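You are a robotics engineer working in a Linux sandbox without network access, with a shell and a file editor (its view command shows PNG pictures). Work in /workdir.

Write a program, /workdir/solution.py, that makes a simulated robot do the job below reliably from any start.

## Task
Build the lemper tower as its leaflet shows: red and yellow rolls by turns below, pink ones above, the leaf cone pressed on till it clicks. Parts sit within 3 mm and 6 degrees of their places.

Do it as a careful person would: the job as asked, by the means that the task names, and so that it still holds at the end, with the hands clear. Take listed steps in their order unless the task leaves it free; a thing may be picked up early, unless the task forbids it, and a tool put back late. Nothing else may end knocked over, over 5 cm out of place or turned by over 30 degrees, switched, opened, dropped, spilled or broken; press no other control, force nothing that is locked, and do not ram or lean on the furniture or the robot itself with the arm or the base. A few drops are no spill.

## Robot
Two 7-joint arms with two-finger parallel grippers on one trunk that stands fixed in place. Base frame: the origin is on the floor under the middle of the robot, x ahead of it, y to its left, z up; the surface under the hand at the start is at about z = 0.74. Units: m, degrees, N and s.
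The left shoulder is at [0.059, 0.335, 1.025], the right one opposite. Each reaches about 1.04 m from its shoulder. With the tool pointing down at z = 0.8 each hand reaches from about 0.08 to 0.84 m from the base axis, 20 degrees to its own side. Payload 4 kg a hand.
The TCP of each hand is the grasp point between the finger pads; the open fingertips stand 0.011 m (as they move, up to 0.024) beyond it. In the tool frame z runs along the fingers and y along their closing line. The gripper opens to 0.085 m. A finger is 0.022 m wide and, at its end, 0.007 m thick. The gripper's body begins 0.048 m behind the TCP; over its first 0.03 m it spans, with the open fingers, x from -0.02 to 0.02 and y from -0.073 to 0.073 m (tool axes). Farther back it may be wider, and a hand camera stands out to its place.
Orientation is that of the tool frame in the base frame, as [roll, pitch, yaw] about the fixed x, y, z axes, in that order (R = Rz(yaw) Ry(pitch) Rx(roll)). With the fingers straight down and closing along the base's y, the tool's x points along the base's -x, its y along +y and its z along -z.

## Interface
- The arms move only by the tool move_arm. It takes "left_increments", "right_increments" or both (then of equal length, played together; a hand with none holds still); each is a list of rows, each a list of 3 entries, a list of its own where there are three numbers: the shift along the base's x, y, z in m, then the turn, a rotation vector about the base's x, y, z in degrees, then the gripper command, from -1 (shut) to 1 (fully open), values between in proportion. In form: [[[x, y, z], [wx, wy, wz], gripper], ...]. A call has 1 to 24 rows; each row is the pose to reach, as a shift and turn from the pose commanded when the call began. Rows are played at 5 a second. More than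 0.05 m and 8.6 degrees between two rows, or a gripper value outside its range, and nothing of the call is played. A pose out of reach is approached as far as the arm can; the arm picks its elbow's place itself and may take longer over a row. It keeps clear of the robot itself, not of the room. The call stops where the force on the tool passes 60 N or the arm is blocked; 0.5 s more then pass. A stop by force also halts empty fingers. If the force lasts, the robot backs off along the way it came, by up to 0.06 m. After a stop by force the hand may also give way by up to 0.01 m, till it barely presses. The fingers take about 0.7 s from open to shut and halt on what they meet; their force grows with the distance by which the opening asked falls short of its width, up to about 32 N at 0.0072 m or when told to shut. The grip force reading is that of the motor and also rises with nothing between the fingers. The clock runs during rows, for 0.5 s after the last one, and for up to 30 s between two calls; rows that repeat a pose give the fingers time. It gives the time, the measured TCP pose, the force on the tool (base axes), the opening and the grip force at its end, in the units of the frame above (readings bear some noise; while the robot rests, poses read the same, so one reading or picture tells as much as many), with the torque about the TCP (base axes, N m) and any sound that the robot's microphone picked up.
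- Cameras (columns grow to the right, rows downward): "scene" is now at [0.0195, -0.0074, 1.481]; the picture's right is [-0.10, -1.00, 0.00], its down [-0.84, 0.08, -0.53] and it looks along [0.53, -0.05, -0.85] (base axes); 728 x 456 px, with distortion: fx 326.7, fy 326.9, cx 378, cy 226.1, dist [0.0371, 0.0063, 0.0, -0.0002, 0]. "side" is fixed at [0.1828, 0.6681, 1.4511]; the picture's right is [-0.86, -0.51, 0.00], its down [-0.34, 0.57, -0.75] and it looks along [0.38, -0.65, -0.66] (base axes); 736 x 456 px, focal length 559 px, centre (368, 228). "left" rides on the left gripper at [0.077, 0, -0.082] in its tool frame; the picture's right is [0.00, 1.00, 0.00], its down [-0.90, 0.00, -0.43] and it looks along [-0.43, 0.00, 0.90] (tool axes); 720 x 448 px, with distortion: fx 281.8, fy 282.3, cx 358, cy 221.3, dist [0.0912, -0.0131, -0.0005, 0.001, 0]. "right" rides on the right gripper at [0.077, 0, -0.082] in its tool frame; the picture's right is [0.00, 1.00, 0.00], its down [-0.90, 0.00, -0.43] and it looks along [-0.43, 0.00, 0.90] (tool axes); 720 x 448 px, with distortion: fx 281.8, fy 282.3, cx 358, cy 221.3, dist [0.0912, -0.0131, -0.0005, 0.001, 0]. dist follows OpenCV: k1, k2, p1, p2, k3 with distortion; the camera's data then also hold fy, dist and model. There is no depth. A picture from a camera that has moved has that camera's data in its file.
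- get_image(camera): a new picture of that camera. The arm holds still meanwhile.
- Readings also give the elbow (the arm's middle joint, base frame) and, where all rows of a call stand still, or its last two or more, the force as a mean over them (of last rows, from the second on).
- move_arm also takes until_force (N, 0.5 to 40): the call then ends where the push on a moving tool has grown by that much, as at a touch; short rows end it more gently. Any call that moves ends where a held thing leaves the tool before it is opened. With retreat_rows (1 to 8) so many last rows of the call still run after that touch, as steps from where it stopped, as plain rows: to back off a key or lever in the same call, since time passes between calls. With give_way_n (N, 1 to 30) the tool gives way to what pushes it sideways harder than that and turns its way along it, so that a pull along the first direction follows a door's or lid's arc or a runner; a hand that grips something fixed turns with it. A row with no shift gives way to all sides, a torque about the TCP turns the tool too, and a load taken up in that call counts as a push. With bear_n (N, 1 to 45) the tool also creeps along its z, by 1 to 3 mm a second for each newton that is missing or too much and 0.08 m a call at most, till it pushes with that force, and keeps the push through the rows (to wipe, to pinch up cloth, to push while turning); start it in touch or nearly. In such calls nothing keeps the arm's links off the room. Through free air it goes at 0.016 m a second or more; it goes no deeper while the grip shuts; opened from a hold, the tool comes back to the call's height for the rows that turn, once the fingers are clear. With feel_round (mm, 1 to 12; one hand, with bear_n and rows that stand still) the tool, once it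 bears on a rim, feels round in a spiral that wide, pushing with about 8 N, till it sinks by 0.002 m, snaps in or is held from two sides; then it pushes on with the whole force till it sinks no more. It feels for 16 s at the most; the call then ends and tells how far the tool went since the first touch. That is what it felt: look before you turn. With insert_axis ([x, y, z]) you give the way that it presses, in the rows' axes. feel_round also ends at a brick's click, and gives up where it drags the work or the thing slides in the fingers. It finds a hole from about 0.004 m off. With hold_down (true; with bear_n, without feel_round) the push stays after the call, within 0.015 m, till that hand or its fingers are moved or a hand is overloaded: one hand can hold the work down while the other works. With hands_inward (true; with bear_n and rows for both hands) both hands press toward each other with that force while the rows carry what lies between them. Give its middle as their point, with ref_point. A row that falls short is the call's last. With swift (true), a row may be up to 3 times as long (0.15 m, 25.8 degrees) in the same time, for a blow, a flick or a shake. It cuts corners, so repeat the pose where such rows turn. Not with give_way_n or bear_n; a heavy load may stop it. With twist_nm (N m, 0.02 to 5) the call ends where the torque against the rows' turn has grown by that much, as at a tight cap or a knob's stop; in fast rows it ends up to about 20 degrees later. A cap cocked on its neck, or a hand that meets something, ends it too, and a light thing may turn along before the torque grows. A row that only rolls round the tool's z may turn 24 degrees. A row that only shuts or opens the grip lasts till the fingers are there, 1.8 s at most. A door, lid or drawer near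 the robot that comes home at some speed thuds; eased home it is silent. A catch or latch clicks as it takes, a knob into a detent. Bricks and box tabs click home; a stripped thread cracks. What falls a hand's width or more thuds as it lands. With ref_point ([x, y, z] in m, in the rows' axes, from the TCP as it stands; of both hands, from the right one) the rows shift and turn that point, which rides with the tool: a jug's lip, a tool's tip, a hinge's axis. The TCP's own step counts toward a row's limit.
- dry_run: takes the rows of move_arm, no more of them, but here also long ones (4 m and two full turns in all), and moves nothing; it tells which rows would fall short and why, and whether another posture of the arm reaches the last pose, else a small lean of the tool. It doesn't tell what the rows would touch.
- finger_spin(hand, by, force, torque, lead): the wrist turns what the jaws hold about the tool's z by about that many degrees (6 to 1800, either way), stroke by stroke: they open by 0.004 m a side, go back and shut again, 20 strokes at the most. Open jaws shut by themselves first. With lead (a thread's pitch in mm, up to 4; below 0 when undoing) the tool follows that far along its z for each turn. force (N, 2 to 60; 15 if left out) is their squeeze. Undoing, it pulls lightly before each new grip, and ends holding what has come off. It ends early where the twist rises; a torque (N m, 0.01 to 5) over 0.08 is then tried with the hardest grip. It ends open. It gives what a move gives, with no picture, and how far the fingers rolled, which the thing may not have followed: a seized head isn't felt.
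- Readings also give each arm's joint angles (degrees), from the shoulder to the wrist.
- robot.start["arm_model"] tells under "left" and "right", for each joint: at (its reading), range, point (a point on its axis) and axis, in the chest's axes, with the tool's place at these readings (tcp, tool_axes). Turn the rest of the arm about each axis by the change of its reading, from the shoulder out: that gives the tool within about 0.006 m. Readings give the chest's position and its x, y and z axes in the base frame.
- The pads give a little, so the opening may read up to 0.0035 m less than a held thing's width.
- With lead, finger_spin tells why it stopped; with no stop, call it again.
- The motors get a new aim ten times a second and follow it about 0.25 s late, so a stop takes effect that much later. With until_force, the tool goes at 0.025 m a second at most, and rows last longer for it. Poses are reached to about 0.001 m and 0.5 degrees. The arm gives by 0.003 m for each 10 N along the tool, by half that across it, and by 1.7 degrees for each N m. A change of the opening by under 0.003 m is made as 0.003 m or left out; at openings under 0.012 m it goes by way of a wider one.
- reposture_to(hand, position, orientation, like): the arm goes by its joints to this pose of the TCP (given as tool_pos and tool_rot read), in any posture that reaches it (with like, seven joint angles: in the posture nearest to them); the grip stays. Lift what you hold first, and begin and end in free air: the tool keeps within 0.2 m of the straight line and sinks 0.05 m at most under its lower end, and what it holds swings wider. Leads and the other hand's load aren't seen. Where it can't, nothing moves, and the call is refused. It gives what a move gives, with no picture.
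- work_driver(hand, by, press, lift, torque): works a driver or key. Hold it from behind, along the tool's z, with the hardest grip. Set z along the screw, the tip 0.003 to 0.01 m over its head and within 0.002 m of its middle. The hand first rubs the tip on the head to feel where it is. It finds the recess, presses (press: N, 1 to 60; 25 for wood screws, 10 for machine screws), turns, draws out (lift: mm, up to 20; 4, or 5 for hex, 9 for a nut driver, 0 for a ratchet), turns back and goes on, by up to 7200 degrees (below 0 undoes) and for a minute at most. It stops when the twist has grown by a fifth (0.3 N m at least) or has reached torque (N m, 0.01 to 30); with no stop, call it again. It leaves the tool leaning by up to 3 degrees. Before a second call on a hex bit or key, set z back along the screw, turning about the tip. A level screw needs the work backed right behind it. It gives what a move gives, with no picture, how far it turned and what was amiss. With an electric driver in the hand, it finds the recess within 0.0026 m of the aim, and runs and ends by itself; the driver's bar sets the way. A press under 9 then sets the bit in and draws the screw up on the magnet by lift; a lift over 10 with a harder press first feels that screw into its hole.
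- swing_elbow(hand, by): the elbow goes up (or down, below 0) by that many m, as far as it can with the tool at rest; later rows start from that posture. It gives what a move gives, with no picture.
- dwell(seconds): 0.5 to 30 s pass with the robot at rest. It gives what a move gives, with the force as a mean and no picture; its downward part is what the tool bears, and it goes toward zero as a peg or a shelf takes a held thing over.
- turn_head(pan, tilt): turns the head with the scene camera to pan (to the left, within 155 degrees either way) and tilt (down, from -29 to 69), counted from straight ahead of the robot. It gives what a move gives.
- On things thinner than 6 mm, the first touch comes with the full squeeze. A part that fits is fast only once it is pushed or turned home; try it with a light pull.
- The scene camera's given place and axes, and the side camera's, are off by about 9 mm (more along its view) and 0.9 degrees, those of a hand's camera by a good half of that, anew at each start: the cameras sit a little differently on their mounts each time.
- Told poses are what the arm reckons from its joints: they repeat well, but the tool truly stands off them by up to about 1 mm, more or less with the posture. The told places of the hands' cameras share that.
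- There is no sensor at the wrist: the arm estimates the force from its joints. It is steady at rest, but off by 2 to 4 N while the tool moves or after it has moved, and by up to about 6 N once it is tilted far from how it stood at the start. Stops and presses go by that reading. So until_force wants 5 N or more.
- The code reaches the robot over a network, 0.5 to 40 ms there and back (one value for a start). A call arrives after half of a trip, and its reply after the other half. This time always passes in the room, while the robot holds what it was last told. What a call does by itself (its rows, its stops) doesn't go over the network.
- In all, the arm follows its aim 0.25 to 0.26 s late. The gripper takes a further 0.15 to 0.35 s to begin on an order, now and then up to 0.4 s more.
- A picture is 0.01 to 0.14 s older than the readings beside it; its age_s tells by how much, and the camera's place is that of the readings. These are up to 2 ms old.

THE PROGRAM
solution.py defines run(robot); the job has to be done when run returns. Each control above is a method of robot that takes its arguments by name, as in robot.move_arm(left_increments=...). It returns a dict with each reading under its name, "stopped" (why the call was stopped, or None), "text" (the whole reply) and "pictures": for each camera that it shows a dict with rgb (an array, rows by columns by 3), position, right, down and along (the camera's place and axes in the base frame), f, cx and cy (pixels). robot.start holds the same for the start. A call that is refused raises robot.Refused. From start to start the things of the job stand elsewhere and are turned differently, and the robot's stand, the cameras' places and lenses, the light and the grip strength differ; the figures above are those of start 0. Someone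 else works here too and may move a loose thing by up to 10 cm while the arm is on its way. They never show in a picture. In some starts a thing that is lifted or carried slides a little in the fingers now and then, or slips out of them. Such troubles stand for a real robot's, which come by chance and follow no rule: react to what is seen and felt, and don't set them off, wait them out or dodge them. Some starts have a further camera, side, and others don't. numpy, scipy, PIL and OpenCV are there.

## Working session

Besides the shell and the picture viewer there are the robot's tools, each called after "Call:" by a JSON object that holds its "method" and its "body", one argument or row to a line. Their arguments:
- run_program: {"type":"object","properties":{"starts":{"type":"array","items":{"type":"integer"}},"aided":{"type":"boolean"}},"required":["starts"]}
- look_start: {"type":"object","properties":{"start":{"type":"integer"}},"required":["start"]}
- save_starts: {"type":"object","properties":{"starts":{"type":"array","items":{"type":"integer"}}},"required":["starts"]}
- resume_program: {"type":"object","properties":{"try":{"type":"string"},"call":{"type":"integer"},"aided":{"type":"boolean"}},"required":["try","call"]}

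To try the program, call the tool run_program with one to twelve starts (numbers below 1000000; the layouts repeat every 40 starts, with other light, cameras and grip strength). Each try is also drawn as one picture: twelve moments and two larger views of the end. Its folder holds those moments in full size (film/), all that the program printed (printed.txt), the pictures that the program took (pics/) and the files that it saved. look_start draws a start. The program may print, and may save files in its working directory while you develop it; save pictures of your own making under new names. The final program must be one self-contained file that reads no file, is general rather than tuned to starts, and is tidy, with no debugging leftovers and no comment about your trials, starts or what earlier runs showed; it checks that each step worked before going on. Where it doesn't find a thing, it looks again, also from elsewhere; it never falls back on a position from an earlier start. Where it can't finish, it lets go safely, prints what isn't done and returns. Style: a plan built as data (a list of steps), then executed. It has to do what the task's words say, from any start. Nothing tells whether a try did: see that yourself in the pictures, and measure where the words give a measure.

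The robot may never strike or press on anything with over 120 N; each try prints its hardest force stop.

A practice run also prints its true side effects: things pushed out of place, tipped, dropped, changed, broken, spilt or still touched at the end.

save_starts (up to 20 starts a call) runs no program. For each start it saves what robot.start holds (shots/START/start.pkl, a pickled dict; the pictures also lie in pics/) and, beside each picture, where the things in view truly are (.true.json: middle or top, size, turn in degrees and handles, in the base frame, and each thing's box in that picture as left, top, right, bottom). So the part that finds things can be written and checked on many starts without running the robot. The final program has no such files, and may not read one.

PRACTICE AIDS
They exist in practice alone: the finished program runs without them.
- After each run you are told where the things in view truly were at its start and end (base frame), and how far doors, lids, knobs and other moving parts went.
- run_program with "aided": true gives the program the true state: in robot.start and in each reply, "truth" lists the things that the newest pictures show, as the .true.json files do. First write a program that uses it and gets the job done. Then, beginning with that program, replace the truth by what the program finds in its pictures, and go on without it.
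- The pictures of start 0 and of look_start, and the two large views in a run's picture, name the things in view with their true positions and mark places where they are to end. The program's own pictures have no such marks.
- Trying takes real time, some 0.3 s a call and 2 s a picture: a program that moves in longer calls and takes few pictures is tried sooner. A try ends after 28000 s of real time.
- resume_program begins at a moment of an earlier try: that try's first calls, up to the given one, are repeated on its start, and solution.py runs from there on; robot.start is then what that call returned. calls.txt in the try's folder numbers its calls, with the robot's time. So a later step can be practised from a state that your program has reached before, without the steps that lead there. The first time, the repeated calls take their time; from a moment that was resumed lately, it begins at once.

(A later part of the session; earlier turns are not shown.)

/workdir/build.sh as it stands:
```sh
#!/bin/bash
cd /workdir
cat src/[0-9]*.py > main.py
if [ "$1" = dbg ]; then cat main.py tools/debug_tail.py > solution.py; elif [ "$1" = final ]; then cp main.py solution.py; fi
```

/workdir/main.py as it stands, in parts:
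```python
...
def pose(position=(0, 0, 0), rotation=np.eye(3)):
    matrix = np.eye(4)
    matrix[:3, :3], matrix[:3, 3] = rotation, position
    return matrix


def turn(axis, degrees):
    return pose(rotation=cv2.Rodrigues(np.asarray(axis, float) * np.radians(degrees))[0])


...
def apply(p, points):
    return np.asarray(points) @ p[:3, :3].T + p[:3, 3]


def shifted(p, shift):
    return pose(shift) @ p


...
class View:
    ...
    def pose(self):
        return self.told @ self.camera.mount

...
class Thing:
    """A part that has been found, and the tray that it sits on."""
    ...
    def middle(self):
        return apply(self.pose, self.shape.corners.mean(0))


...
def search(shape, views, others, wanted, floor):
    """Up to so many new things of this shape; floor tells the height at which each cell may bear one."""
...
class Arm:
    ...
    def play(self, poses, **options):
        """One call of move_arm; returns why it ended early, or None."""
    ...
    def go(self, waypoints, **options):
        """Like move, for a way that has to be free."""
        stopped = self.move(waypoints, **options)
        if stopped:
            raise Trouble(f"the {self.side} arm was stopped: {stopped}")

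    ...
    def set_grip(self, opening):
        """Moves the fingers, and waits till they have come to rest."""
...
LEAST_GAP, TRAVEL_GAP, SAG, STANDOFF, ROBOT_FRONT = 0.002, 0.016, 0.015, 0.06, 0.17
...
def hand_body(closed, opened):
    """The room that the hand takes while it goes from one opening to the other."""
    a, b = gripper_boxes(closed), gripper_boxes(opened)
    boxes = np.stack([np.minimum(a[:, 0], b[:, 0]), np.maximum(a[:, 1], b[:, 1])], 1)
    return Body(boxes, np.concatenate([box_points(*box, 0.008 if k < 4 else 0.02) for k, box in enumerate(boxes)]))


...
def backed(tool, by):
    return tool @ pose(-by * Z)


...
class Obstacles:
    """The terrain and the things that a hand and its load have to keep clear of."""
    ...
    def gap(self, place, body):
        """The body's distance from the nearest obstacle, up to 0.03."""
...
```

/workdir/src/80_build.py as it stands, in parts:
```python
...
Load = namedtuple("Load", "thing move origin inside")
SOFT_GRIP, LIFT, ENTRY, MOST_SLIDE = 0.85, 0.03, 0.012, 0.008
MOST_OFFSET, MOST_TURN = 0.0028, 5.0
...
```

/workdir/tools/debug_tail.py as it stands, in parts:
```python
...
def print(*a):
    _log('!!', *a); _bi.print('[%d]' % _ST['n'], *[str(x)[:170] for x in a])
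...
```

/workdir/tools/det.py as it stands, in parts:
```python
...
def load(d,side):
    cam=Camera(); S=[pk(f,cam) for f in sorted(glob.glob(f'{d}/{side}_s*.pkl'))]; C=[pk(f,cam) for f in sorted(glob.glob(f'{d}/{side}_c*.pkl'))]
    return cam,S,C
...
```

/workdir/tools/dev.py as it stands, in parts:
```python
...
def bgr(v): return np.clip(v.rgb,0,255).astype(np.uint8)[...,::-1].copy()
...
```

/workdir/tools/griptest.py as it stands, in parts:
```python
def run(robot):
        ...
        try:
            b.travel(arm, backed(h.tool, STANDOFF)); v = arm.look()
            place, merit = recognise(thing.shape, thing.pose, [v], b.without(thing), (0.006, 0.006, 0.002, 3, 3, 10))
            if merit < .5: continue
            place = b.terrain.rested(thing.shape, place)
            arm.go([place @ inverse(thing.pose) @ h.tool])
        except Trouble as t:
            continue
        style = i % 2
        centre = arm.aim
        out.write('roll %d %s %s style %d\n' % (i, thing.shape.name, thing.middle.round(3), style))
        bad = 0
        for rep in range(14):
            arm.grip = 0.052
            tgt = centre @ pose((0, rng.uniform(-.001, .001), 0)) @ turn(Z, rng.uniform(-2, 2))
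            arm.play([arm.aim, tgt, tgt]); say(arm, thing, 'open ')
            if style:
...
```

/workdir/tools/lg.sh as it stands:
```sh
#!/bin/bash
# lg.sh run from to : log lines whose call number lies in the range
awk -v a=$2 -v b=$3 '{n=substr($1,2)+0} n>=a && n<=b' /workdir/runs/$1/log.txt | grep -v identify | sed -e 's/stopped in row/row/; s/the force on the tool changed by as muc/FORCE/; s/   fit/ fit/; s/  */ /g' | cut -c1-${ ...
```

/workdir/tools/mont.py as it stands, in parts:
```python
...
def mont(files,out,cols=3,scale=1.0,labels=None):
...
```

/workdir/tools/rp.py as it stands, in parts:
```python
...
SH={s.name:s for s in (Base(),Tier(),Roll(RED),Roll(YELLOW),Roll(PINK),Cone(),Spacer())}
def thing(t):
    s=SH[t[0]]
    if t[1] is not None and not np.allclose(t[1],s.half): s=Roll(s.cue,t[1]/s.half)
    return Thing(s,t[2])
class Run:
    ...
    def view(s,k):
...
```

```bash
cd /workdir && sed 's/  */ /g; s/F\[[^]]*\]//; s/dyaw.*tilt 0//; s/(left hand): the held thing left the tool;/LEFT/' runs/016_start2/grips.txt | cut -c1-110 | sed -n 1,100p
```

```text
roll 0 red roll [0.538 0.336 0.766] style 0
 open t139.9 ask 52.0 op 52.5 sq 0.0  loc[ 1.2 0.9 15.1]  
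 close t141.6 ask 32.3 op 33.5 sq 2.7  loc[ 1.1 -0.2 15.5]  
 open t143.2 ask 52.0 op 52.5 sq 0.1  loc[ 1.4 0.8 15.3]  
 close t144.9 ask 32.3 op 34.1 sq 3.0  loc[ 1.3 -0.1 15.6]  
 open t146.4 ask 52.0 op 52.8 sq 0.1  loc[ 1.1 -0.3 15.3]  
 close t148.6 ask 32.3 op 28.9 sq 15.6  loc[ 1. -0. 15.8]  
 BAD t149.2 ask 32.3 op 32.8 sq 1.5  loc[ 1.1 0.3 13.9]  row 2 LEFT 
 open t150.9 ask 52.0 op 51.5 sq 0.1  loc[ 0.9 -0.6 15.3]  
 close t152.5 ask 32.3 op 32.5 sq 1.6  loc[ 0.9 -0.6 15.5]  
 BAD t153.6 ask 32.3 op 32.5 sq 1.8  loc[ 0.9 -0.6 15.5]  
roll 1 red roll [0.608 0.203 0.767] style 1
 open t165.9 ask 52.0 op 52.5 sq 0.1  loc[-1.4 0.5 15.2]  
 step t167.0 ask 41.0 op 41.1 sq 0.0  loc[-1.4 0.6 15.1]  
 step t168.3 ask 37.5 op 37.7 sq 1.1  loc[-0.7 -0. 15.2]  
 close t169.8 ask 32.3 op 33.3 sq 3.6  loc[-0.7 -0.1 15.8]  
 open t171.4 ask 52.0 op 52.0 sq 0.1  loc[-1.2 -0.7 15.3]  
 step t172.3 ask 41.0 op 41.1 sq 0.0  loc[-1.1 -0.6 15.3]  
 step t173.5 ask 37.5 op 38.5 sq 0.3  loc[-1.9 0.2 15.3]  
 close t175.5 ask 32.3 op 32.8 sq 0.1  loc[-1.7 -0.1 14.8]  row 3 LEFT 
 BAD t176.7 ask 32.3 op 32.8 sq 1.1  loc[-1.7 -0.1 14.8]  
 open t178.2 ask 52.0 op 51.5 sq 0.1  loc[-1.8 1.2 15.5]  
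 step t179.3 ask 41.0 op 40.8 sq 0.1  loc[-1.7 1.3 15.4]  
 step t180.6 ask 37.5 op 37.7 sq 0.0  loc[-1.8 1.2 15.4]  
 close t182.3 ask 32.3 op 32.8 sq 0.0  loc[-1. 0.4 14.8]  row 3 LEFT 
 BAD t183.5 ask 32.3 op 33.3 sq 0.9  loc[-1. 0.4 14.8]  
roll 3 yellow roll [0.615 0.328 0.766] style 1
 open t195.4 ask 52.0 op 52.5 sq 0.1  loc[ 0.5 0.4 15.4]  
 step t196.6 ask 41.0 op 41.1 sq 0.0  loc[ 1.1 0.5 15.5]  
 step t197.8 ask 37.5 op 37.7 sq 1.2  loc[ 0.9 0.4 15.7]  
 close t200.0 ask 32.3 op 42.4 sq 0.0  loc[ 1.2 -0.7 15.3]  row 3 LEFT 
 BAD t201.2 ask 32.3 op 33.5 sq 2.8  loc[ 1.2 -0.5 15.7]  
 open t202.7 ask 52.0 op 52.5 sq 0.1  loc[ 1.1 0.1 15.5]  
 step t203.8 ask 41.0 op 41.1 sq 0.1  loc[ 1.1 0.1 15.5]  
 step t205.1 ask 37.5 op 37.7 sq 0.7  loc[ 1. 0.1 15.5]  
 close t207.2 ask 32.3 op 32.8 sq 1.9  loc[ 1.3 -0.3 14.1]  row 3 LEFT 
 BAD t208.3 ask 32.3 op 32.8 sq 1.7  loc[ 1.2 -0.2 13.9]  
roll 4 yellow roll [0.508 0.119 0.766] style 0
 open t218.7 ask 52.0 op 52.5 sq 0.1  loc[-1.1 1.6 15.6]  
 close t220.4 ask 32.3 op 34.1 sq 2.7  loc[-1.2 0.3 15.7]  
 open t222.0 ask 52.0 op 52.8 sq 0.1  loc[-1. -0.5 15.5]  
 close t224.4 ask 32.3 op 33.5 sq 0.8  loc[ 0.3 -0.4 15.3]  row 3 LEFT 
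 BAD t225.6 ask 32.3 op 33.5 sq 2.8  loc[ 0.2 -0.5 15.2]  
 open t227.1 ask 52.0 op 52.5 sq 0.0  loc[-0.8 0.3 14.9]  
 close t228.9 ask 32.3 op 33.5 sq 2.8  loc[-1. 0.1 15.7]  
 open t230.6 ask 52.0 op 52.5 sq 0.0  loc[-0.6 -0.9 15.6]  
 close t232.3 ask 32.3 op 34.1 sq 2.5  loc[-0.7 0.2 16. ]  
 open t233.9 ask 52.0 op 52.8 sq 0.1  loc[-0.4 0.2 15.7]  
 close t236.2 ask 32.3 op 28.1 sq 1.2  loc[-0.6 0.1 15.7]  
 BAD t236.8 ask 32.3 op 33.3 sq 1.7  loc[-0.6 0.1 14.5]  row 1 LEFT 
roll 5 yellow roll [0.387 0.208 0.766] style 1
 open t247.3 ask 52.0 op 52.0 sq 0.2  loc[ 1. 1.1 14.7]  
 step t248.5 ask 41.0 op 41.1 sq 0.1  loc[ 1. 1.1 14.7]  
 step t249.7 ask 37.5 op 38.5 sq 0.5  loc[ 1.2 0. 14.7]  
 close t251.8 ask 32.3 op 32.8 sq 0.2  loc[ 0.9 0.1 15. ]  row 3 LEFT 
 BAD t253.0 ask 32.3 op 32.8 sq 0.6  loc[ 0.9 0.2 15. ]  
 open t254.7 ask 52.0 op 52.0 sq 0.1  loc[ 1.5 -0.4 14.7]  
 step t255.9 ask 41.0 op 40.8 sq 0.1  loc[ 1.5 -0.5 14.7]  
 step t257.1 ask 37.5 op 37.7 sq 0.2  loc[ 1.5 -0.4 14.8]  
 close t258.9 ask 32.3 op 31.7 sq 1.7  loc[ 2.4 -0.1 15. ]  
 BAD t260.0 ask 32.3 op 32.0 sq 1.4  loc[ 2.4 -0.1 15. ]  
roll 6 pink roll [0.401 0.344 0.766] style 0
 open t271.7 ask 52.0 op 51.5 sq 0.1  loc[-1. 0.3 14.8]  
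 close t274.1 ask 32.3 op 42.4 sq 0.1  loc[-1.1 0.3 14.6]  row 3 LEFT 
 BAD t275.2 ask 32.3 op 33.5 sq 2.7  loc[-1.3 0.2 15. ]  
 open t276.8 ask 52.0 op 52.5 sq 0.0  loc[-1.3 0.2 15. ]  
 close t278.5 ask 32.3 op 34.1 sq 2.9  loc[-1.3 0.2 15.3]  
 open t280.1 ask 52.0 op 52.8 sq 0.0  loc[-0.8 1.4 14.4]  
 close t282.5 ask 32.3 op 29.6 sq 17.8  loc[-1.2 0.2 14.9]  row 3 LEFT 
 BAD t283.1 ask 32.3 op 33.5 sq 1.7  loc[-1.2 0.2 14.8]  row 2 LEFT 
roll 7 pink roll [0.59 0.121 0.766] style 1
 open t293.2 ask 52.0 op 52.5 sq 0.0  loc[-0.7 0.6 15.5]  
 step t294.8 ask 41.0 op 41.6 sq 0.1  loc[-0.7 0.6 15.4]  
 step t296.0 ask 37.5 op 37.7 sq 0.3  loc[-0.6 -0.4 15.5]  
 close t298.3 ask 32.3 op 33.3 sq 0.9  loc[-0.3 -0.2 15.1]  row 3 LEFT 
 BAD t299.5 ask 32.3 op 32.8 sq 1.3  loc[-0.3 -0.2 15.1]  
 open t301.2 ask 52.0 op 52.0 sq 0.1  loc[-0.2 -0.3 15.1]  
 step t302.4 ask 41.0 op 40.8 sq 0.0  loc[-0.2 -0.3 15.1]  
 step t303.6 ask 37.5 op 37.7 sq 0.0  loc[-0.2 -0.3 15.1]  
 close t305.3 ask 32.3 op 31.7 sq 1.4  loc[-0.2 -0.3 15.4]  
 BAD t306.5 ask 32.3 op 31.7 sq 1.2  loc[-0.2 -0.3 15.4]  
roll 8 pink roll [0.506 0.204 0.766] style 0
 open t315.2 ask 52.0 op 52.5 sq 0.0  loc[-0.4 0.8 15.3]  
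 close t317.0 ask 32.3 op 34.1 sq 2.7  loc[-0.4 -0.4 15.7]  
 open t318.7 ask 52.0 op 52.8 sq 0.0  loc[-0.5 -1.2 15.5]  
 close t320.9 ask 32.3 op 29.9 sq 17.7  loc[-0.6 -0.3 15.8]  
 BAD t321.5 ask 32.3 op 33.3 sq 3.0  loc[-0.3 -0.2 14. ]  row 2 LEFT 
 open t323.1 ask 52.0 op 52.0 sq 0.0  loc[-0.3 1.3 15.2]  
 close t324.6 ask 32.3 op 33.3 sq 2.5  loc[-0.5 0.1 15.7]  
 open t326.3 ask 52.0 op 52.0 sq 0.1  loc[-0.5 0.1 15.7]  
 close t327.9 ask 32.3 op 33.3 sq 2.1  loc[-0.8 0.2 16. ]  
 open t329.6 ask 52.0 op 52.0 sq 0.0  loc[-0.7 0. 14.8]  
 close t331.6 ask 32.3 op 32.8 sq 2.4  loc[-0.7 0. 15.1]  
 open t333.1 ask 52.0 op 51.5 sq 0.2  loc[-0.8 0.1 15.1]  
 close t334.6 ask 32.3 op 32.8 sq 2.0  loc[ 0.2 -0. 15.6]  
 BAD t335.8 ask 32.3 op 32.8 sq 2.4  loc[ 0.2 -0. 15.6]  
```

```bash
cd /workdir && python3 - <<'E'
import pickle,glob
for d in sorted(glob.glob('runs/01[2-4]*')):
    try: r=pickle.load(open(d+'/rec.pkl','rb'))[1]
    except Exception as e: continue
    last={}; lr=None
    out=[]
    for i,(n,kw,rep) in enumerate(r):
        if n=='move_arm':
            side='left' if 'left_increments' in kw else 'right'
            rows=kw[side+'_increments']; g=(rows[-1][2]+1)/2*.085
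            if side in last and g<last[side]-0.004 and 0.02<g<0.056 and len(rows)<=3:
                out.append('%.1f>%.1f(%.1fs)%s'%(lr[side+'_opening']*1000,rep[side+'_opening']*1000,rep['t']-lr['t'],'!' if rep['stopped'] else ''))
            last[side]=g; lr=rep
    print(d[5:],' '.join(out))
E
```

```text
012_start0 52.4>33.6(1.7s) 48.5>33.6(1.8s) 52.4>33.6(1.7s) 52.4>33.6(1.5s) 52.4>33.6(1.7s) 48.5>30.0(1.5s) 48.5>30.0(1.5s) 47.7>30.0(1.5s) 73.9>55.7(2.0s)! 52.1>33.6(1.7s) 52.4>33.6(1.5s) 52.4>33.6(1.7s) 52.4>33.6(1.5s) 52.4>33.6(1.7s) 52.4>33.6(1.7s) 52.4>33.6(1.8s) 52.4>33.6(1.7s) 52.4>33.6(1.7s)
012_start2 52.5>33.5(1.7s) 52.5>33.5(1.7s) 48.4>33.5(1.6s) 52.5>34.1(1.7s) 52.5>34.1(1.7s) 52.8>34.1(1.5s) 52.5>33.5(1.5s) 52.5>33.5(1.7s) 52.5>33.5(1.7s) 52.5>34.1(1.6s)
012_start22 52.4>33.7(1.6s) 52.4>33.7(1.5s) 52.4>33.7(1.8s) 52.4>33.7(1.5s) 52.4>33.7(1.5s) 52.4>33.7(1.7s) 48.4>33.7(1.6s) 52.4>33.7(1.7s) 52.4>33.7(1.5s) 51.9>33.7(1.6s) 48.4>33.7(1.8s) 48.4>33.7(1.5s) 48.4>33.7(1.5s) 48.4>33.7(1.6s)
012_start3 51.9>33.6(1.5s) 51.9>33.6(1.6s) 52.5>33.6(1.7s) 52.5>33.6(1.8s) 52.5>33.6(1.7s) 52.5>33.6(1.5s) 48.3>33.6(1.5s) 48.0>33.6(1.6s) 51.9>33.6(1.5s) 51.9>33.9(1.5s)
013_start0 52.4>33.6(1.7s) 48.5>33.6(1.7s) 52.4>33.6(1.7s) 52.4>33.6(1.5s) 52.4>33.6(1.7s) 48.5>30.0(1.5s) 48.5>30.0(2.5s) 48.5>30.0(1.5s) 74.5>55.3(1.7s) 52.1>33.3(1.5s) 52.4>33.6(1.5s) 52.4>33.6(1.5s) 52.1>33.6(2.0s)
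013_start2 52.5>34.1(1.7s) 52.5>33.5(1.7s) 48.4>34.1(1.5s) 52.5>34.1(1.7s) 52.8>34.1(1.8s) 52.5>33.5(1.6s) 52.0>33.3(2.0s) 52.0>33.5(1.7s) 52.5>33.5(1.7s)
013_start22 52.4>33.7(1.6s) 52.4>33.7(1.5s) 52.4>33.7(1.7s) 52.4>33.7(1.5s) 51.9>32.8(1.9s) 52.4>33.7(1.7s) 48.4>33.7(1.5s) 52.4>33.7(1.8s) 52.4>33.7(1.6s) 48.4>33.7(1.6s) 48.4>33.7(1.7s) 48.4>33.7(1.5s) 48.0>33.7(1.5s)
013_start3 52.5>33.6(1.6s) 52.5>33.6(1.5s) 52.5>33.6(1.7s) 52.5>33.6(1.7s) 52.5>33.6(1.7s) 52.5>33.6(1.7s) 51.9>33.9(1.5s) 52.8>33.6(1.5s) 74.4>55.2(1.5s) 74.1>55.5(1.8s) 74.4>55.2(1.7s)
014_start22 51.9>33.7(1.5s) 52.4>33.7(1.5s) 52.4>33.7(1.5s) 52.4>33.7(1.5s) 52.4>33.7(1.7s) 52.4>33.7(1.8s) 48.4>33.7(1.6s) 52.4>33.7(1.7s) 52.4>33.7(1.7s) 48.4>33.7(1.7s) 52.4>33.7(2.5s) 48.4>33.7(1.6s) 48.4>32.8(2.5s) 48.4>33.2(1.5s) 48.4>32.8(1.5s) 52.4>32.8(1.6s)
014_start29 52.5>33.5(1.5s) 52.5>33.5(1.7s) 52.5>33.5(1.5s) 52.5>33.5(1.7s) 52.5>33.5(1.6s) 52.5>33.5(1.5s) 52.5>33.5(1.5s) 52.5>33.5(1.9s) 52.5>33.5(1.8s)
014_start3 51.9>33.6(1.6s) 52.5>33.6(1.5s) 74.4>52.8(1.7s) 52.5>33.6(1.7s) 74.4>52.8(1.7s) 70.5>52.8(1.5s) 52.5>33.6(1.5s) 52.5>33.6(1.5s) 52.5>33.6(1.7s) 52.5>33.6(1.7s) 51.9>33.9(2.4s) 52.5>33.6(1.5s) 74.4>52.8(1.6s) 74.4>52.8(1.5s) 52.5>33.6(1.5s) 48.3>33.6(1.7s) 48.3>33.6(1.6s)
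014_start4 52.5>33.3(1.6s) 52.2>32.9(1.5s) 51.4>32.6(1.8s)! 52.5>33.3(1.8s)
```

```bash
cd /workdir && python3 - <<'E'
s=open('tools/griptest.py').read()
a=s.index("        style = i % 2"); 
s=s[:a]+'''        asked = (31.3, 30.3, 29.3)[i % 3]
        centre = arm.aim
        out.write('roll %d %s %s asked %.1f\\n' % (i, thing.shape.name, thing.middle.round(3), asked))
        bad = 0
        def note():
            rep = st['rep']; dt = rep['t'] - st.get('t', 0); st['t'] = rep['t']
            return '%.1f/%.1f(%.1f)%s ' % (arm.opening * 1000, arm.squeeze, dt, '!' if rep['stopped'] else '')
        for rep in range(12):
            arm.grip = rng.choice([0.052, 0.048, 0.0505])
            tgt = centre @ pose((0, rng.uniform(-.001, .001), 0)) @ turn(Z, rng.uniform(-2, 2))
            arm.play([arm.aim, tgt, tgt]); line = '  %.1f: ' % (arm.grip * 1000) + note()
            if rep >= 9:
                arm.grip = 0.041; arm.play([arm.aim]); line += 'step ' + note()
            arm.grip = asked / 1000
            arm.play([arm.aim] * 3); line += 'close ' + note()
            if rep % 3 == 0:
                here = arm.aim
                arm.play([shifted(here, z * Z) for z in (.005, .015, .03, .03, .03, .015, .005, .001, .001)]); line += 'lift ' + note()
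            out.write(line + '\\n'); out.flush()
            if arm.squeeze < 2:
                bad += 1
                if bad == 2: break
        arm.set_grip(0.052); arm.go([backed(arm.aim, STANDOFF)])
'''
open('tools/griptest.py','w').write(s)
E
./build.sh; cat main.py tools/griptest.py > solution.py
```

```text
(no output)
```

Call:
{"method": "run_program", "body": {
  "starts": [2,3],
  "aided": true
}}

```text
start 2: the program ran to its end; ended at 628 s after 337 calls; force stops 0; side effects: none; picture: runs/017_start2/film.png
truly, at the start (base frame, m): tower base middle [0.511, -0.064, 0.816], turned -89.0 degrees; bamboo spacer middle [0.4, -0.448, 0.778], turned -129.0 degrees; upper tier middle [0.516, -0.304, 0.773], turned -89.0 degrees; red party roll middle [0.44, 0.121, 0.766], turned -3.0 degrees; yellow party roll middle [0.385, 0.208, 0.766], turned -173.0 degrees; red party roll middle [0.537, 0.336, 0.766], turned -4.0 degrees; yellow party roll middle [0.615, 0.328, 0.766], turned 14.0 degrees; red party roll middle [0.608, 0.201, 0.766], turned -48.0 degrees; yellow party roll middle [0.507, 0.121, 0.766], turned -87.0 degrees; pink party roll middle [0.399, 0.344, 0.766], turned 121.0 degrees; pink party roll middle [0.505, 0.206, 0.766], turned -93.0 degrees; pink party roll middle [0.59, 0.123, 0.766], turned -87.0 degrees; leaf cone middle [0.63, -0.483, 0.762], turned -21.0 degrees; tower leaflet middle [0.817, 0.147, 0.873], turned -103.0 degrees; tower parts board middle [0.511, -0.064, 0.744], turned -89.0 degrees
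truly, at the end (base frame, m): tower base middle [0.511, -0.064, 0.816], turned -89.0 degrees; bamboo spacer middle [0.4, -0.448, 0.778], turned -129.0 degrees; upper tier middle [0.516, -0.304, 0.773], turned -89.0 degrees; red party roll middle [0.44, 0.121, 0.766], turned -3.0 degrees; yellow party roll middle [0.385, 0.208, 0.766], turned -172.0 degrees; red party roll middle [0.539, 0.337, 0.766], turned -6.0 degrees; yellow party roll middle [0.615, 0.328, 0.766], turned 14.0 degrees; red party roll middle [0.609, 0.202, 0.766], turned -49.0 degrees; yellow party roll middle [0.508, 0.123, 0.766], turned -86.0 degrees; pink party roll middle [0.4, 0.344, 0.766], turned 121.0 degrees; pink party roll middle [0.505, 0.206, 0.766], turned -91.0 degrees; pink party roll middle [0.591, 0.124, 0.766], turned -86.0 degrees; leaf cone middle [0.628, -0.486, 0.762], turned -58.0 degrees; tower parts board middle [0.511, -0.064, 0.744], turned -89.0 degrees; tower leaflet middle [0.817, 0.147, 0.873], turned -103.0 degrees

start 3: the program ran to its end; ended at 679 s after 376 calls; force stops 0; side effects: none; picture: runs/017_start3/film.png
truly, at the start (base frame, m): tower base middle [0.477, -0.104, 0.816], turned -176.0 degrees; bamboo spacer middle [0.458, -0.5, 0.778], turned -165.0 degrees; upper tier middle [0.468, -0.34, 0.773], turned -89.0 degrees; red party roll middle [0.332, 0.066, 0.764], turned -87.0 degrees; yellow party roll middle [0.343, 0.172, 0.766], turned -173.0 degrees; red party roll middle [0.409, 0.276, 0.766], turned -79.0 degrees; yellow party roll middle [0.489, 0.323, 0.766], turned 36.0 degrees; red party roll middle [0.572, 0.266, 0.766], turned 83.0 degrees; yellow party roll middle [0.464, 0.085, 0.766], turned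 -87.0 degrees; pink party roll middle [0.275, 0.29, 0.757], turned -161.0 degrees; pink party roll middle [0.443, 0.165, 0.766], turned 120.0 degrees; pink party roll middle [0.576, 0.1, 0.766], turned 158.0 degrees; leaf cone middle [0.561, -0.518, 0.762], turned -39.0 degrees; tower parts board middle [0.466, -0.1, 0.744], turned -89.0 degrees; tower leaflet middle [0.768, 0.08, 0.873], turned -93.0 degrees
truly, at the end (base frame, m):
```

```bash
cd /workdir; for s in 2 3; do echo START $s; python3 - <<E
import re
cur=''
for l in open('runs/017_start$s/grips.txt'):
    if l.startswith('roll'):
        print(cur); cur=l.split()[-1]+': '; continue
    m=re.search(r'close (\S+)',l); k=re.search(r'lift (\S+)',l)
    cur+=('s' if 'step' in l else '')+m.group(1)+('^'+k.group(1).split('(')[0]+('!' if '!' in k.group(1) else '') if k else '')+' '
print(cur)
E
done
```

```text
START 2

31.3: 32.8/3.6(1.6)^32.8/3.4 32.5/4.3(2.1) 32.8/3.4(1.8) 32.5/4.9(2.0)^32.5/3.9 33.3/3.7(1.6) 32.8/4.2(1.5) 33.3/2.9(1.7)^33.3/2.9 32.8/3.9(1.5) 33.3/3.6(1.5) s32.8/3.3(1.5)^32.8/3.4 s33.3/3.6(1.5) s32.8/4.1(1.5) 
30.3: 32.0/5.3(2.0)^32.0/5.4 32.0/5.4(2.0) 32.5/4.5(1.7) 32.5/4.4(1.7)^32.0/4.1 32.0/4.6(1.5) 32.0/5.3(1.7) 32.0/4.7(1.5)^32.0/5.0 32.0/6.3(2.0) 32.5/4.4(1.5) s32.5/4.3(1.5)^32.5/4.5 s32.5/4.4(1.6) s32.0/4.9(1.5) 
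31.3: 32.8/4.0(1.5)^32.8/3.7 33.3/3.4(1.8) 32.8/3.8(1.7) 33.3/3.2(1.5)^33.3/3.6 32.8/4.0(1.5) 33.3/3.6(1.7) 32.8/3.1(1.7)^32.8/4.3 33.3/3.5(1.7) 32.8/4.7(1.5) s33.3/3.2(1.5)^33.3/3.5 s32.8/4.4(1.5) s33.3/3.0(1.5) 
30.3: 32.5/4.4(1.5)^32.0/4.7 32.0/4.2(1.5) 32.5/5.1(1.7) 32.5/5.2(1.5)^32.0/4.6 32.0/4.3(1.5) 32.5/4.6(1.5) 32.5/4.7(1.5)^32.0/4.1 32.0/4.9(1.5) 32.0/4.7(1.7) s32.5/4.9(1.5)^32.0/4.2 s32.0/5.3(1.4) s32.5/5.1(1.7) 
29.3: 31.7/5.7(1.7)^31.7/6.0 31.7/6.0(2.1) 32.0/5.4(1.5) 31.7/5.8(2.2)^31.7/5.7 32.0/5.4(1.6) 31.7/6.3(2.2) 31.7/5.6(1.7)^31.7/5.8 31.7/6.3(2.0) 31.7/6.0(1.5) s31.7/5.4(2.1)^31.7/5.4 s31.7/5.3(1.7) s31.7/6.0(2.0) 
31.3: 32.8/3.8(1.5)^32.8/3.0 32.5/4.3(2.1) 32.8/3.6(1.5) 32.5/4.2(2.2)^32.5/4.1 32.8/3.7(1.7) 32.8/4.4(2.2) 33.3/3.5(1.7)^33.3/3.5 32.8/4.0(2.0) 33.3/3.6(1.5) s32.8/3.5(1.5)^32.8/3.5 s33.3/3.8(1.5) s32.8/3.8(1.5) 
30.3: 32.0/5.3(2.1)^32.0/5.0 32.0/4.9(2.1) 32.0/4.7(2.1) 32.0/4.7(2.1)^32.0/5.0 32.0/5.0(2.1) 32.0/4.9(2.1) 32.5/4.7(2.3)^32.0/4.9 32.0/4.9(2.1) 32.0/5.5(1.5) s32.5/4.8(1.6)^32.5/4.3 s32.0/5.0(1.5) s32.0/4.6(1.6) 
29.3: 31.7/5.7(2.0)^31.7/5.3 31.7/5.7(2.2) 31.7/5.9(1.5) 31.7/5.6(2.3)^31.7/6.0 31.7/6.1(2.2) 31.7/5.9(1.5) 31.7/5.7(2.5)^31.7/6.0 31.7/6.3(2.2) 31.7/5.3(2.7) s31.7/5.4(1.5)^31.7/5.0 s31.7/5.9(2.1) s31.7/5.8(1.6) 
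START 3

31.3: 32.7/3.3(1.6)^32.7/3.2 32.7/3.5(1.6) 33.3/2.6(1.7) 32.4/3.6(1.5)^32.4/3.5 32.7/3.1(1.7) 33.3/3.0(1.8) 33.3/2.7(1.6)^33.3/2.6 32.7/3.0(1.6) 32.7/2.6(1.5) s33.3/2.9(1.5)^33.3/2.8 s32.4/3.4(1.6) s32.7/3.2(1.5) 
30.3: 32.4/3.4(1.5)^32.1/3.5 32.1/4.2(1.6) 32.4/3.5(1.7) 32.1/4.2(1.5)^32.1/3.9 32.4/3.3(1.5) 32.1/4.1(1.7) 32.1/3.9(1.5)^32.1/3.9 32.4/3.9(1.7) 32.1/3.7(1.6) s32.1/4.7(1.4)^32.1/4.6 s32.4/3.8(1.5) s32.1/4.2(1.5) 
29.3: 32.1/4.1(1.5)^32.1/3.9 31.5/4.9(1.5) 31.5/4.0(1.5) 31.5/4.2(1.8)^31.5/4.9 31.5/4.5(1.8) 31.5/5.0(1.7) 31.5/4.7(1.7)^31.5/5.3 31.5/4.6(1.6) 31.5/4.6(1.5) s31.5/5.2(1.6)^31.5/5.3 s31.5/5.1(1.5) s31.5/5.4(1.5) 
31.3: 32.7/3.1(1.5)^32.7/3.4 32.7/3.4(1.5) 33.3/2.8(1.8) 32.7/3.4(1.7)^32.4/3.5 32.7/3.2(1.5) 33.3/3.0(1.6) 32.4/3.3(1.8)^32.4/3.1 32.7/2.6(1.5) 33.3/3.1(1.5) s32.4/3.3(1.5)^32.4/3.4 s32.7/3.1(1.7) s32.7/3.4(1.5) 
30.3: 32.4/3.5(1.5)^32.4/3.7 32.1/4.1(1.5) 32.1/3.9(1.5) 32.4/4.0(1.5)^32.4/3.8 32.1/4.4(1.5) 32.4/3.9(1.5) 32.1/3.7(1.6)^32.1/3.5 32.1/3.9(1.6) 32.4/3.8(1.7) s32.1/3.7(1.5)^32.4/4.2 s32.1/4.4(1.6) s32.4/3.6(1.6) 
29.3: 31.5/4.7(1.8)^31.5/5.1 31.5/5.1(1.5) 31.5/4.9(1.7) 31.5/5.1(1.8)^31.5/5.0 31.5/5.2(1.6) 31.5/5.0(1.7) 31.5/4.6(1.5)^31.5/4.4 31.5/5.0(1.5) 31.5/4.3(1.6) s31.5/4.8(1.6)^31.5/5.0 s31.5/5.2(1.5) s31.5/4.8(1.5) 
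31.3: 33.3/3.3(1.6)^33.3/2.3 33.3/3.0(1.8) 32.7/2.8(1.5) 32.7/3.3(1.7)^32.7/3.3 33.3/3.2(1.6) 32.4/3.1(1.5) 32.7/3.4(1.7)^32.7/3.1 33.3/2.9(1.5) 33.3/3.2(1.8) s32.7/3.7(1.6)^32.4/3.5 s32.7/3.5(1.5) s33.3/3.2(1.5) 
30.3: 32.1/4.1(1.5)^32.1/3.9 32.4/4.0(1.7) 32.1/4.5(1.6) 32.4/3.4(1.5)^32.4/4.0 32.1/4.4(1.7) 32.1/4.4(1.5) 32.4/3.5(1.6)^32.4/3.3 32.1/4.3(1.8) 32.4/3.2(1.5) s32.1/3.6(1.7)^32.1/4.2 s32.4/3.8(1.5) s32.4/4.0(1.6) 
29.3: 31.2/5.2(1.5)^31.2/4.9 31.5/5.5(1.7) 31.5/5.0(1.5) 31.5/4.7(1.6)^31.5/5.1 31.5/5.0(1.6) 31.5/5.0(1.7) 31.5/5.0(1.7)^31.5/5.0 31.5/4.9(1.6) 31.5/4.8(1.7) s31.5/5.0(1.5)^31.5/4.5 s31.5/5.0(1.6) s31.5/5.2(1.6) 
```

```bash
cd /workdir && sed -i 's/^SOFT_GRIP, LIFT, ENTRY, MOST_SLIDE = 0.85,/SOFT_GRIP, LIFT, ENTRY, MOST_SLIDE = 0.81,/' src/80_build.py; tools/lg.sh 014_start3 355 520 200 | grep -v "fit#" | head -120
```

```text
[355 p112] TRUE pink party roll [0.534, 0.182, 0.766] yaw -90.0 tilt 0
[355 p112] move {'until_force': 5} [0.5346, 0.1931, 0.7734] F [1.1, 2.8, 4.7] op 0.0528 2.6 
[356 p112] set_grip op 0.0744 squeeze 0.1
[358 p113] recognise pink roll (0.5351 0.1808 0.7656 t0.8 h90.1) merit 0.78 band 1.00
[358 p113] choose == pink roll left cost 1.7 w38 (0.535 0.181 0.781 lean 1 cam 0)->(0.520 -0.125 0.859 lean 0 cam -26) 
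[361 p114] recognise pink roll (0.5339 0.1817 0.7653 t1.0 h89.8) merit 0.77 band 1.00
[363 p114] move {'until_force': 5} [0.5332, 0.1814, 0.7813] F [-0.6, 0.9, 0.7] op 0.0525 0.0 
[364 p114] set_grip op 0.0336 squeeze 2.2
[367 p115] TRUE pink party roll [0.52, -0.126, 0.927] yaw -117.0 tilt 1
[368 p116] in_hand SLID pink roll d[-0.3 0.3 4.5] r[ 0. -0. -0.2] share 0.64
[369 p116] TRUE pink party roll [0.521, -0.125, 0.932] yaw -117.0 tilt 1
[371 p117] TRUE pink party roll [0.521, -0.125, 0.876] yaw -117.0 tilt 1
[373 p118] TRUE pink party roll [0.523, -0.125, 0.877] yaw -117.0 tilt 1
[374 p118] TRUE pink party roll [0.522, -0.124, 0.847] yaw -117.0 tilt 1
[374 p118] move {'until_force': 5} [0.521, -0.1244, 0.8672] F [-0.7, 1.3, 1.0] op 0.0336 2.7 
[375 p118] TRUE pink party roll [0.522, -0.124, 0.843] yaw -117.0 tilt 0
[375 p118] set_grip op 0.0525 squeeze 0.0
[377 p119] recognise pink roll (0.5216 -0.1237 0.8427 t0.7 h63.2) merit 0.79 band 1.00
[377 p119] check OK pink roll d[-0.1 1.1 0. ] misfit 0.41
[377 p119] choose == cone right cost 18.0 w40 (0.557 -0.495 0.781 lean 3 cam 100)->(0.540 -0.331 0.782 lean 3 cam -30) STAGE tilt 108
[382 p120] recognise cone (0.5559 -0.4829 0.7730 t108.4 h99.6) merit 0.63 
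[384 p120] move {'until_force': 5} [0.5576, -0.4966, 0.7814] F [-0.7, -0.4, 2.7] op 0.054 0.0 
[386 p120] set_grip op 0.0396 squeeze 24.4
[387 p120] TRUE leaf cone [0.561, -0.518, 0.791] yaw -40.0 tilt 108
[389 p121] TRUE leaf cone [0.531, -0.427, 0.831] yaw -100.0 tilt 106
[390 p121] TRUE leaf cone [0.521, -0.32, 0.83] yaw -165.0 tilt 105
[391 p122] in_hand SLID cone d[-3.3 -0.3 5.3] r[0. 3.8 0.1] share 0.65
[392 p122] TRUE leaf cone [0.523, -0.322, 0.837] yaw -158.0 tilt 102
[394 p123] TRUE leaf cone [0.523, -0.321, 0.801] yaw -157.0 tilt 101
[397 p124] TRUE leaf cone [0.523, -0.321, 0.77] yaw -155.0 tilt 100
[397 p124] move {'until_force': 5} [0.5436, -0.3329, 0.7864] F [0.3, 2.4, 2.9] op 0.0396 24.8 
[398 p124] TRUE leaf cone [0.522, -0.321, 0.762] yaw -170.0 tilt 108
[398 p124] set_grip op 0.0549 squeeze 0.1
[400 p125] recognise cone (0.5518 -0.3381 0.7724 t109.7 h-30.2) merit 0.58 
[400 p125] choose == cone left cost 10.7 w40 (0.534 -0.328 0.778 lean 45 cam 150)->(0.483 -0.094 0.885 lean 65 cam -116) 
[407 p127] recognise cone (0.5537 -0.3386 0.7730 t107.2 h-30.5) merit 0.61 
[409 p127] move {'until_force': 5} [0.5362, -0.3286, 0.7779] F [-2.1, 0.0, 1.8] op 0.0543 0.0 
[411 p127] set_grip op 0.0396 squeeze 24.8
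[412 p127] TRUE leaf cone [0.522, -0.32, 0.792] yaw -169.0 tilt 108
[414 p128] TRUE leaf cone [0.487, -0.214, 0.916] yaw 57.0 tilt 65
[415 p128] TRUE leaf cone [0.479, -0.102, 0.951] yaw 49.0 tilt 1
[417 p129] TRUE leaf cone [0.479, -0.102, 0.932] yaw 49.0 tilt 1
[419 p130] TRUE leaf cone [0.478, -0.101, 0.934] yaw 49.0 tilt 4
[420 p130] TRUE leaf cone [0.478, -0.102, 0.906] yaw 49.0 tilt 4
[420 p130] move {'until_force': 8} [0.4831, -0.093, 0.8869] F [0.7, 2.9, 7.2] op 0.0396 24.7 
[421 p130] move {'bear_n': 10, 'insert_axis': [0, 0, -1]} [0.4832, -0.0931, 0.8865] F [0.5, 3.6, 10.9] op 0.0396 24.6 
[422 p130] move {'bear_n': 14, 'insert_axis': [0, 0, -1]} [0.4832, -0.0928, 0.886] F [0.3, 2.7, 13.4] op 0.0396 25.2 
[423 p130] move {'bear_n': 18, 'insert_axis': [0, 0, -1]} [0.4832, -0.0928, 0.8857] F [0.0, 3.7, 17.2] op 0.0396 24.3 
[424 p130] move {'bear_n': 22, 'insert_axis': [0, 0, -1]} [0.4829, -0.0929, 0.8843] F [0.1, 6.0, 21.6] op 0.0396 24.8 heard: snap
[425 p130] TRUE leaf cone [0.477, -0.104, 0.905] yaw 49.0 tilt 0
[425 p130] set_grip op 0.0549 squeeze 0.1
[426 p130] TRUE pink party roll [0.523, -0.122, 0.843] yaw -116.0 tilt 0
[426 p130] check OK cone d[ 0.1 -0.7 -2.7] misfit 0.71
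[431 p132] inspect done
[431 p132] choose == pink roll left cost 2.6 w38 (0.522 -0.121 0.864 lean 0 cam -26)->(0.521 -0.124 0.865 lean 0 cam -26) 
[433 p133] recognise pink roll (0.5221 -0.1213 0.8428 t0.6 h64.5) merit 0.79 band 1.00
[435 p133] move {'until_force': 5} [0.5219, -0.1213, 0.863] F [-1.7, -0.9, 1.2] op 0.0483 0.0 
[436 p133] set_grip op 0.0336 squeeze 1.9
[437 p133] TRUE pink party roll [0.525, -0.123, 0.866] yaw -116.0 tilt 31
[438 p134] in_hand SLID pink roll d[ 2.1 -0.4 8.2] r[ 0.1 28.1 -0.6] share 0.61
[438 p134] !! Trouble: the pink roll has slid in the fingers.
[439 p134] TRUE pink party roll [0.526, -0.123, 0.854] yaw -116.0 tilt 10
[439 p134] move {'until_force': 5} [0.5223, -0.1212, 0.8796] F [-0.7, 1.2, 0.3] op 0.0336 2.1 row 4 (left hand): FORCEh 
[440 p134] TRUE pink party roll [0.526, -0.123, 0.847] yaw -116.0 tilt 6
[440 p134] move {'until_force': 5} [0.5223, -0.1215, 0.8699] F [-0.5, 0.9, 0.9] op 0.0336 2.8 row 4 (left hand): FORCEh 
[441 p134] move {'until_force': 5} [0.5218, -0.1216, 0.866] F [0.0, -0.5, 3.4] op 0.0336 2.8 
[442 p134] set_grip op 0.0483 squeeze 0.0
[443 p134] forget pink roll(0.5241 -0.1223 0.8375 t28.7 h65.0)
[451 p137] search pink roll 3 views -> []
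[474 p147] search pink roll 10 views -> ['(0.5251 -0.1237 0.8458 t5.7 h65.7)']
[474 p147] choose == pink roll right cost 2.6 w38 (0.523 -0.123 0.866 lean 6 cam 156)->(0.521 -0.124 0.865 lean 0 cam -26) 
[477 p148] recognise pink roll (0.5255 -0.1228 0.8461 t6.3 h64.0) merit 0.75 band 1.00
[479 p148] move {'until_force': 5} [0.5241, -0.1215, 0.8664] F [-1.2, 0.8, 2.9] op 0.0483 0.0 
[480 p148] set_grip op 0.0336 squeeze 2.6
[481 p148] TRUE pink party roll [0.527, -0.124, 0.87] yaw -116.0 tilt 36
[482 p149] in_hand NONE
[482 p149] !! Trouble: the pink roll is not seen in the hand.
[483 p149] TRUE pink party roll [0.528, -0.124, 0.857] yaw -116.0 tilt 33
[483 p149] move {'until_force': 5} [0.5241, -0.1219, 0.8822] F [0.3, 0.0, 0.7] op 0.0336 2.5 row 4 (right hand): FORCE 
[484 p149] TRUE pink party roll [0.531, -0.125, 0.854] yaw -116.0 tilt 16
[484 p149] move {'until_force': 5} [0.5246, -0.1211, 0.8749] F [-1.1, -0.5, 0.5] op 0.0336 2.6 row 4 (right hand): FORCE 
[485 p149] TRUE pink party roll [0.53, -0.125, 0.846] yaw -116.0 tilt 7
[485 p149] move {'until_force': 5} [0.5229, -0.1214, 0.868] F [-0.6, 0.0, 3.1] op 0.0336 2.3 
[486 p149] set_grip op 0.0483 squeeze 0.0
[487 p149] forget pink roll(0.5248 -0.1226 0.8479 t6.2 h-116.2)
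[495 p152] search pink roll 3 views -> []
[519 p162] search pink roll 10 views -> []
[519 p162] !! Trouble: the pink roll is not to be seen.
```

```bash
cd /workdir && for r in 014_start3 014_start29 014_start22; do echo $r; grep -h "TRUE upper\|TRUE tower base\|check OK\|inspect" runs/$r/log.txt | cut -c1-110; done; tools/lg.sh 014_start3 426 431 200
```

```text
014_start3
[1 p0] TRUE tower base [0.477, -0.104, 0.816] yaw -176.0 tilt 0
[1 p0] TRUE upper tier [0.468, -0.34, 0.773] yaw -89.0 tilt 0
[95 p34] check OK red roll d[-0.6 -0.   0. ] misfit 0.22
[133 p46] check OK red roll d[-0.4  0.   0. ] misfit 0.15
[194 p64] check OK red roll d[0.2 0.2 0. ] misfit 0.13
[210 p69] check OK yellow roll d[-0.2  0.4  0. ] misfit 0.18
[227 p74] check OK yellow roll d[-0.2 -0.5  0. ] misfit 0.19
[244 p79] check OK yellow roll d[ 0.1 -0.3  0. ] misfit 0.24
[261 p84] check OK spacer d[-0.2 -0.4  0. ] misfit 0.17
[266 p86] inspect done
[273 p87] TRUE upper tier [0.469, -0.339, 0.803] yaw -90.0 tilt 0
[275 p88] TRUE upper tier [0.476, -0.103, 0.931] yaw -116.0 tilt 0
[277 p89] TRUE upper tier [0.477, -0.103, 0.92] yaw -116.0 tilt 0
[280 p90] TRUE upper tier [0.477, -0.103, 0.843] yaw -116.0 tilt 0
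[283 p91] check OK upper tier d[0.1 0.6 0. ] misfit 0.20
[301 p96] check OK pink roll d[ 0.4 -0.3  0. ] misfit 0.28
[319 p101] check OK pink roll d[-0.4 -0.3  0. ] misfit 0.28
[377 p119] check OK pink roll d[-0.1  1.1  0. ] misfit 0.41
[426 p130] check OK cone d[ 0.1 -0.7 -2.7] misfit 0.71
[431 p132] inspect done
014_start29
[1 p0] TRUE tower base [0.582, -0.034, 0.816] yaw -89.0 tilt 0
[1 p0] TRUE upper tier [0.585, -0.274, 0.773] yaw -89.0 tilt 0
[63 p25] check OK red roll d[-0.8 -0.5  0. ] misfit 0.33
[82 p30] check OK red roll d[-1.  -0.8  0. ] misfit 0.47
[112 p39] check OK red roll d[-0.  -0.5  0. ] misfit 0.19
[129 p44] check OK yellow roll d[-0.2  0.1  0. ] misfit 0.19
[148 p50] check OK yellow roll d[-0.5  1.1  0. ] misfit 0.43
[166 p55] check OK yellow roll d[-0.2 -0.3  0. ] misfit 0.19
[183 p60] check OK spacer d[-0.7  0.   0. ] misfit 0.26
[188 p62] inspect done
[195 p63] TRUE upper tier [0.584, -0.275, 0.803] yaw -89.0 tilt 0
[197 p64] TRUE upper tier [0.583, -0.034, 0.931] yaw -89.0 tilt 0
[199 p65] TRUE upper tier [0.583, -0.034, 0.919] yaw -89.0 tilt 0
[202 p66] TRUE upper tier [0.583, -0.034, 0.843] yaw -89.0 tilt 0
[205 p67] check OK upper tier d[ 0.4 -0.   0. ] misfit 0.14
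[221 p72] check OK pink roll d[-0.3 -0.1  0. ] misfit 0.28
[238 p77] check OK pink roll d[-0.1  0.1  0. ] misfit 0.14
[255 p82] check OK pink roll d[-1.7 -0.2  0. ] misfit 0.61
[279 p87] check OK cone d[-0.1 -0.4 -4.2] misfit 1.05
[286 p89] inspect done
014_start22
[1 p0] TRUE tower base [0.63, -0.096, 0.816] yaw -91.0 tilt 0
[1 p0] TRUE upper tier [0.627, -0.336, 0.773] yaw -91.0 tilt 0
[65 p25] check OK red roll d[-0.   0.5  0. ] misfit 0.17
[91 p32] check OK red roll d[-0.8  0.3  0. ] misfit 0.29
[127 p42] check OK red roll d[ 0.8 -1.3  0. ] misfit 0.54
[161 p52] check OK yellow roll d[ 0.6 -0.5  0. ] misfit 0.29
[177 p57] check OK yellow roll d[-0.1 -0.9  0. ] misfit 0.37
[213 p67] check OK yellow roll d[-0.5 -0.6  0. ] misfit 0.28
[234 p72] check OK spacer d[ 1.3 -0.2  0. ] misfit 0.46
[239 p74] inspect done
[247 p75] TRUE upper tier [0.628, -0.335, 0.803] yaw -91.0 tilt 0
[249 p76] TRUE upper tier [0.63, -0.212, 0.931] yaw 26.0 tilt 0
[250 p76] TRUE upper tier [0.629, -0.096, 0.931] yaw 144.0 tilt 0
[252 p77] TRUE upper tier [0.63, -0.095, 0.92] yaw 144.0 tilt 0
[254 p78] TRUE upper tier [0.628, -0.096, 0.921] yaw 149.0 tilt 0
[255 p78] TRUE upper tier [0.629, -0.096, 0.843] yaw 149.0 tilt 0
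[258 p79] check OK upper tier d[ 0.3 -0.   0. ] misfit 0.09
[280 p86] check OK pink roll d[0.8 1.1 0. ] misfit 0.49
[299 p91] check OK pink roll d[ 0.1 -0.4  0. ] misfit 0.15
[426 p130] TRUE pink party roll [0.523, -0.122, 0.843] yaw -116.0 tilt 0
[426 p130] check OK cone d[ 0.1 -0.7 -2.7] misfit 0.71
[431 p132] fit#153 upper tier 4 v2 d[-0.6 1.1 -0.4] r[ 0.1 -0. 0.5] share 0.75 
[431 p132] fit#154 pink roll 1 v2 d[ 1.2 1.6 -0.1] r[0.2 0.2 0.8] share 0.76 
[431 p132] fit#155 pink roll 1 v2 d[ 0. -0.2 -0.1] r[ 0.1 0.2 -0. ] share 0.83 
[431 p132] fit#156 pink roll 1 v2 d[-0.1 0.2 -0.2] r[ 0.7 -0.1 0.1] share 0.82 
[431 p132] inspect done
[431 p132] choose == pink roll left cost 2.6 w38 (0.522 -0.121 0.864 lean 0 cam -26)->(0.521 -0.124 0.865 lean 0 cam -26) 
```

```bash
cd /workdir && python3 - <<'E'
import sys; sys.path[:0]=['/workdir/tools']
from rp import *
R=Run('014_start3')
for i in (419,420,424,425,426):
    n,kw,rep=R.rec[i-1]
    tool=pose(rep['left_tool_pos'],Rotation.from_euler('xyz',rep['left_tool_rot'],True).as_matrix())
    op=rep['left_opening']
    roll=Thing(SH['pink roll'],pose((.522,-.124,.843))@turn(Z,-117))
    b=hand_body(op,op); pts=apply(tool,b.points)
    T=rep['truth']; T=T['things'] if isinstance(T,dict) else T
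    print(i,'gap',round(Obstacles(None,[roll]).gap(tool,b)*1000,1),'lowest',pts[np.argmin(pts[:,2])].round(4),[(t['centre'],t['yaw']) for t in T if 'pink' in t['name'] or 'tier' in t['name']])
ims=[cv2.resize(bgr(R.view(k)),None,fx=1,fy=1) for k in (118,128,129,130)]
mont(ims,'/workdir/view/a.png',2)
E
```

```text
419 gap 30.0 lowest [0.5099 0.0031 0.8937] [([0.477, -0.103, 0.843], -116.0), ([0.522, -0.124, 0.843], -117.0), ([0.435, -0.131, 0.843], -57.0), ([0.474, -0.054, 0.843], 3.0)]
420 gap 9.4 lowest [0.5102 0.0025 0.866 ] [([0.477, -0.103, 0.843], -116.0), ([0.522, -0.124, 0.843], -117.0), ([0.435, -0.131, 0.843], -57.0), ([0.474, -0.054, 0.843], 3.0)]
424 gap 7.2 lowest [0.5103 0.0023 0.8622] [([0.477, -0.103, 0.843], -116.0), ([0.522, -0.124, 0.843], -117.0), ([0.435, -0.132, 0.843], -57.0), ([0.474, -0.054, 0.843], 3.0)]
425 gap 7.2 lowest [0.5102 0.0023 0.8625] [([0.477, -0.103, 0.843], -116.0), ([0.522, -0.124, 0.843], -117.0), ([0.435, -0.132, 0.843], -57.0), ([0.474, -0.054, 0.843], 3.0)]
426 gap 30.0 lowest [0.5666 0.0378 0.8717] [([0.477, -0.103, 0.843], -116.0), ([0.523, -0.122, 0.843], -116.0), ([0.436, -0.132, 0.843], -56.0), ([0.473, -0.054, 0.843], 4.0)]
```

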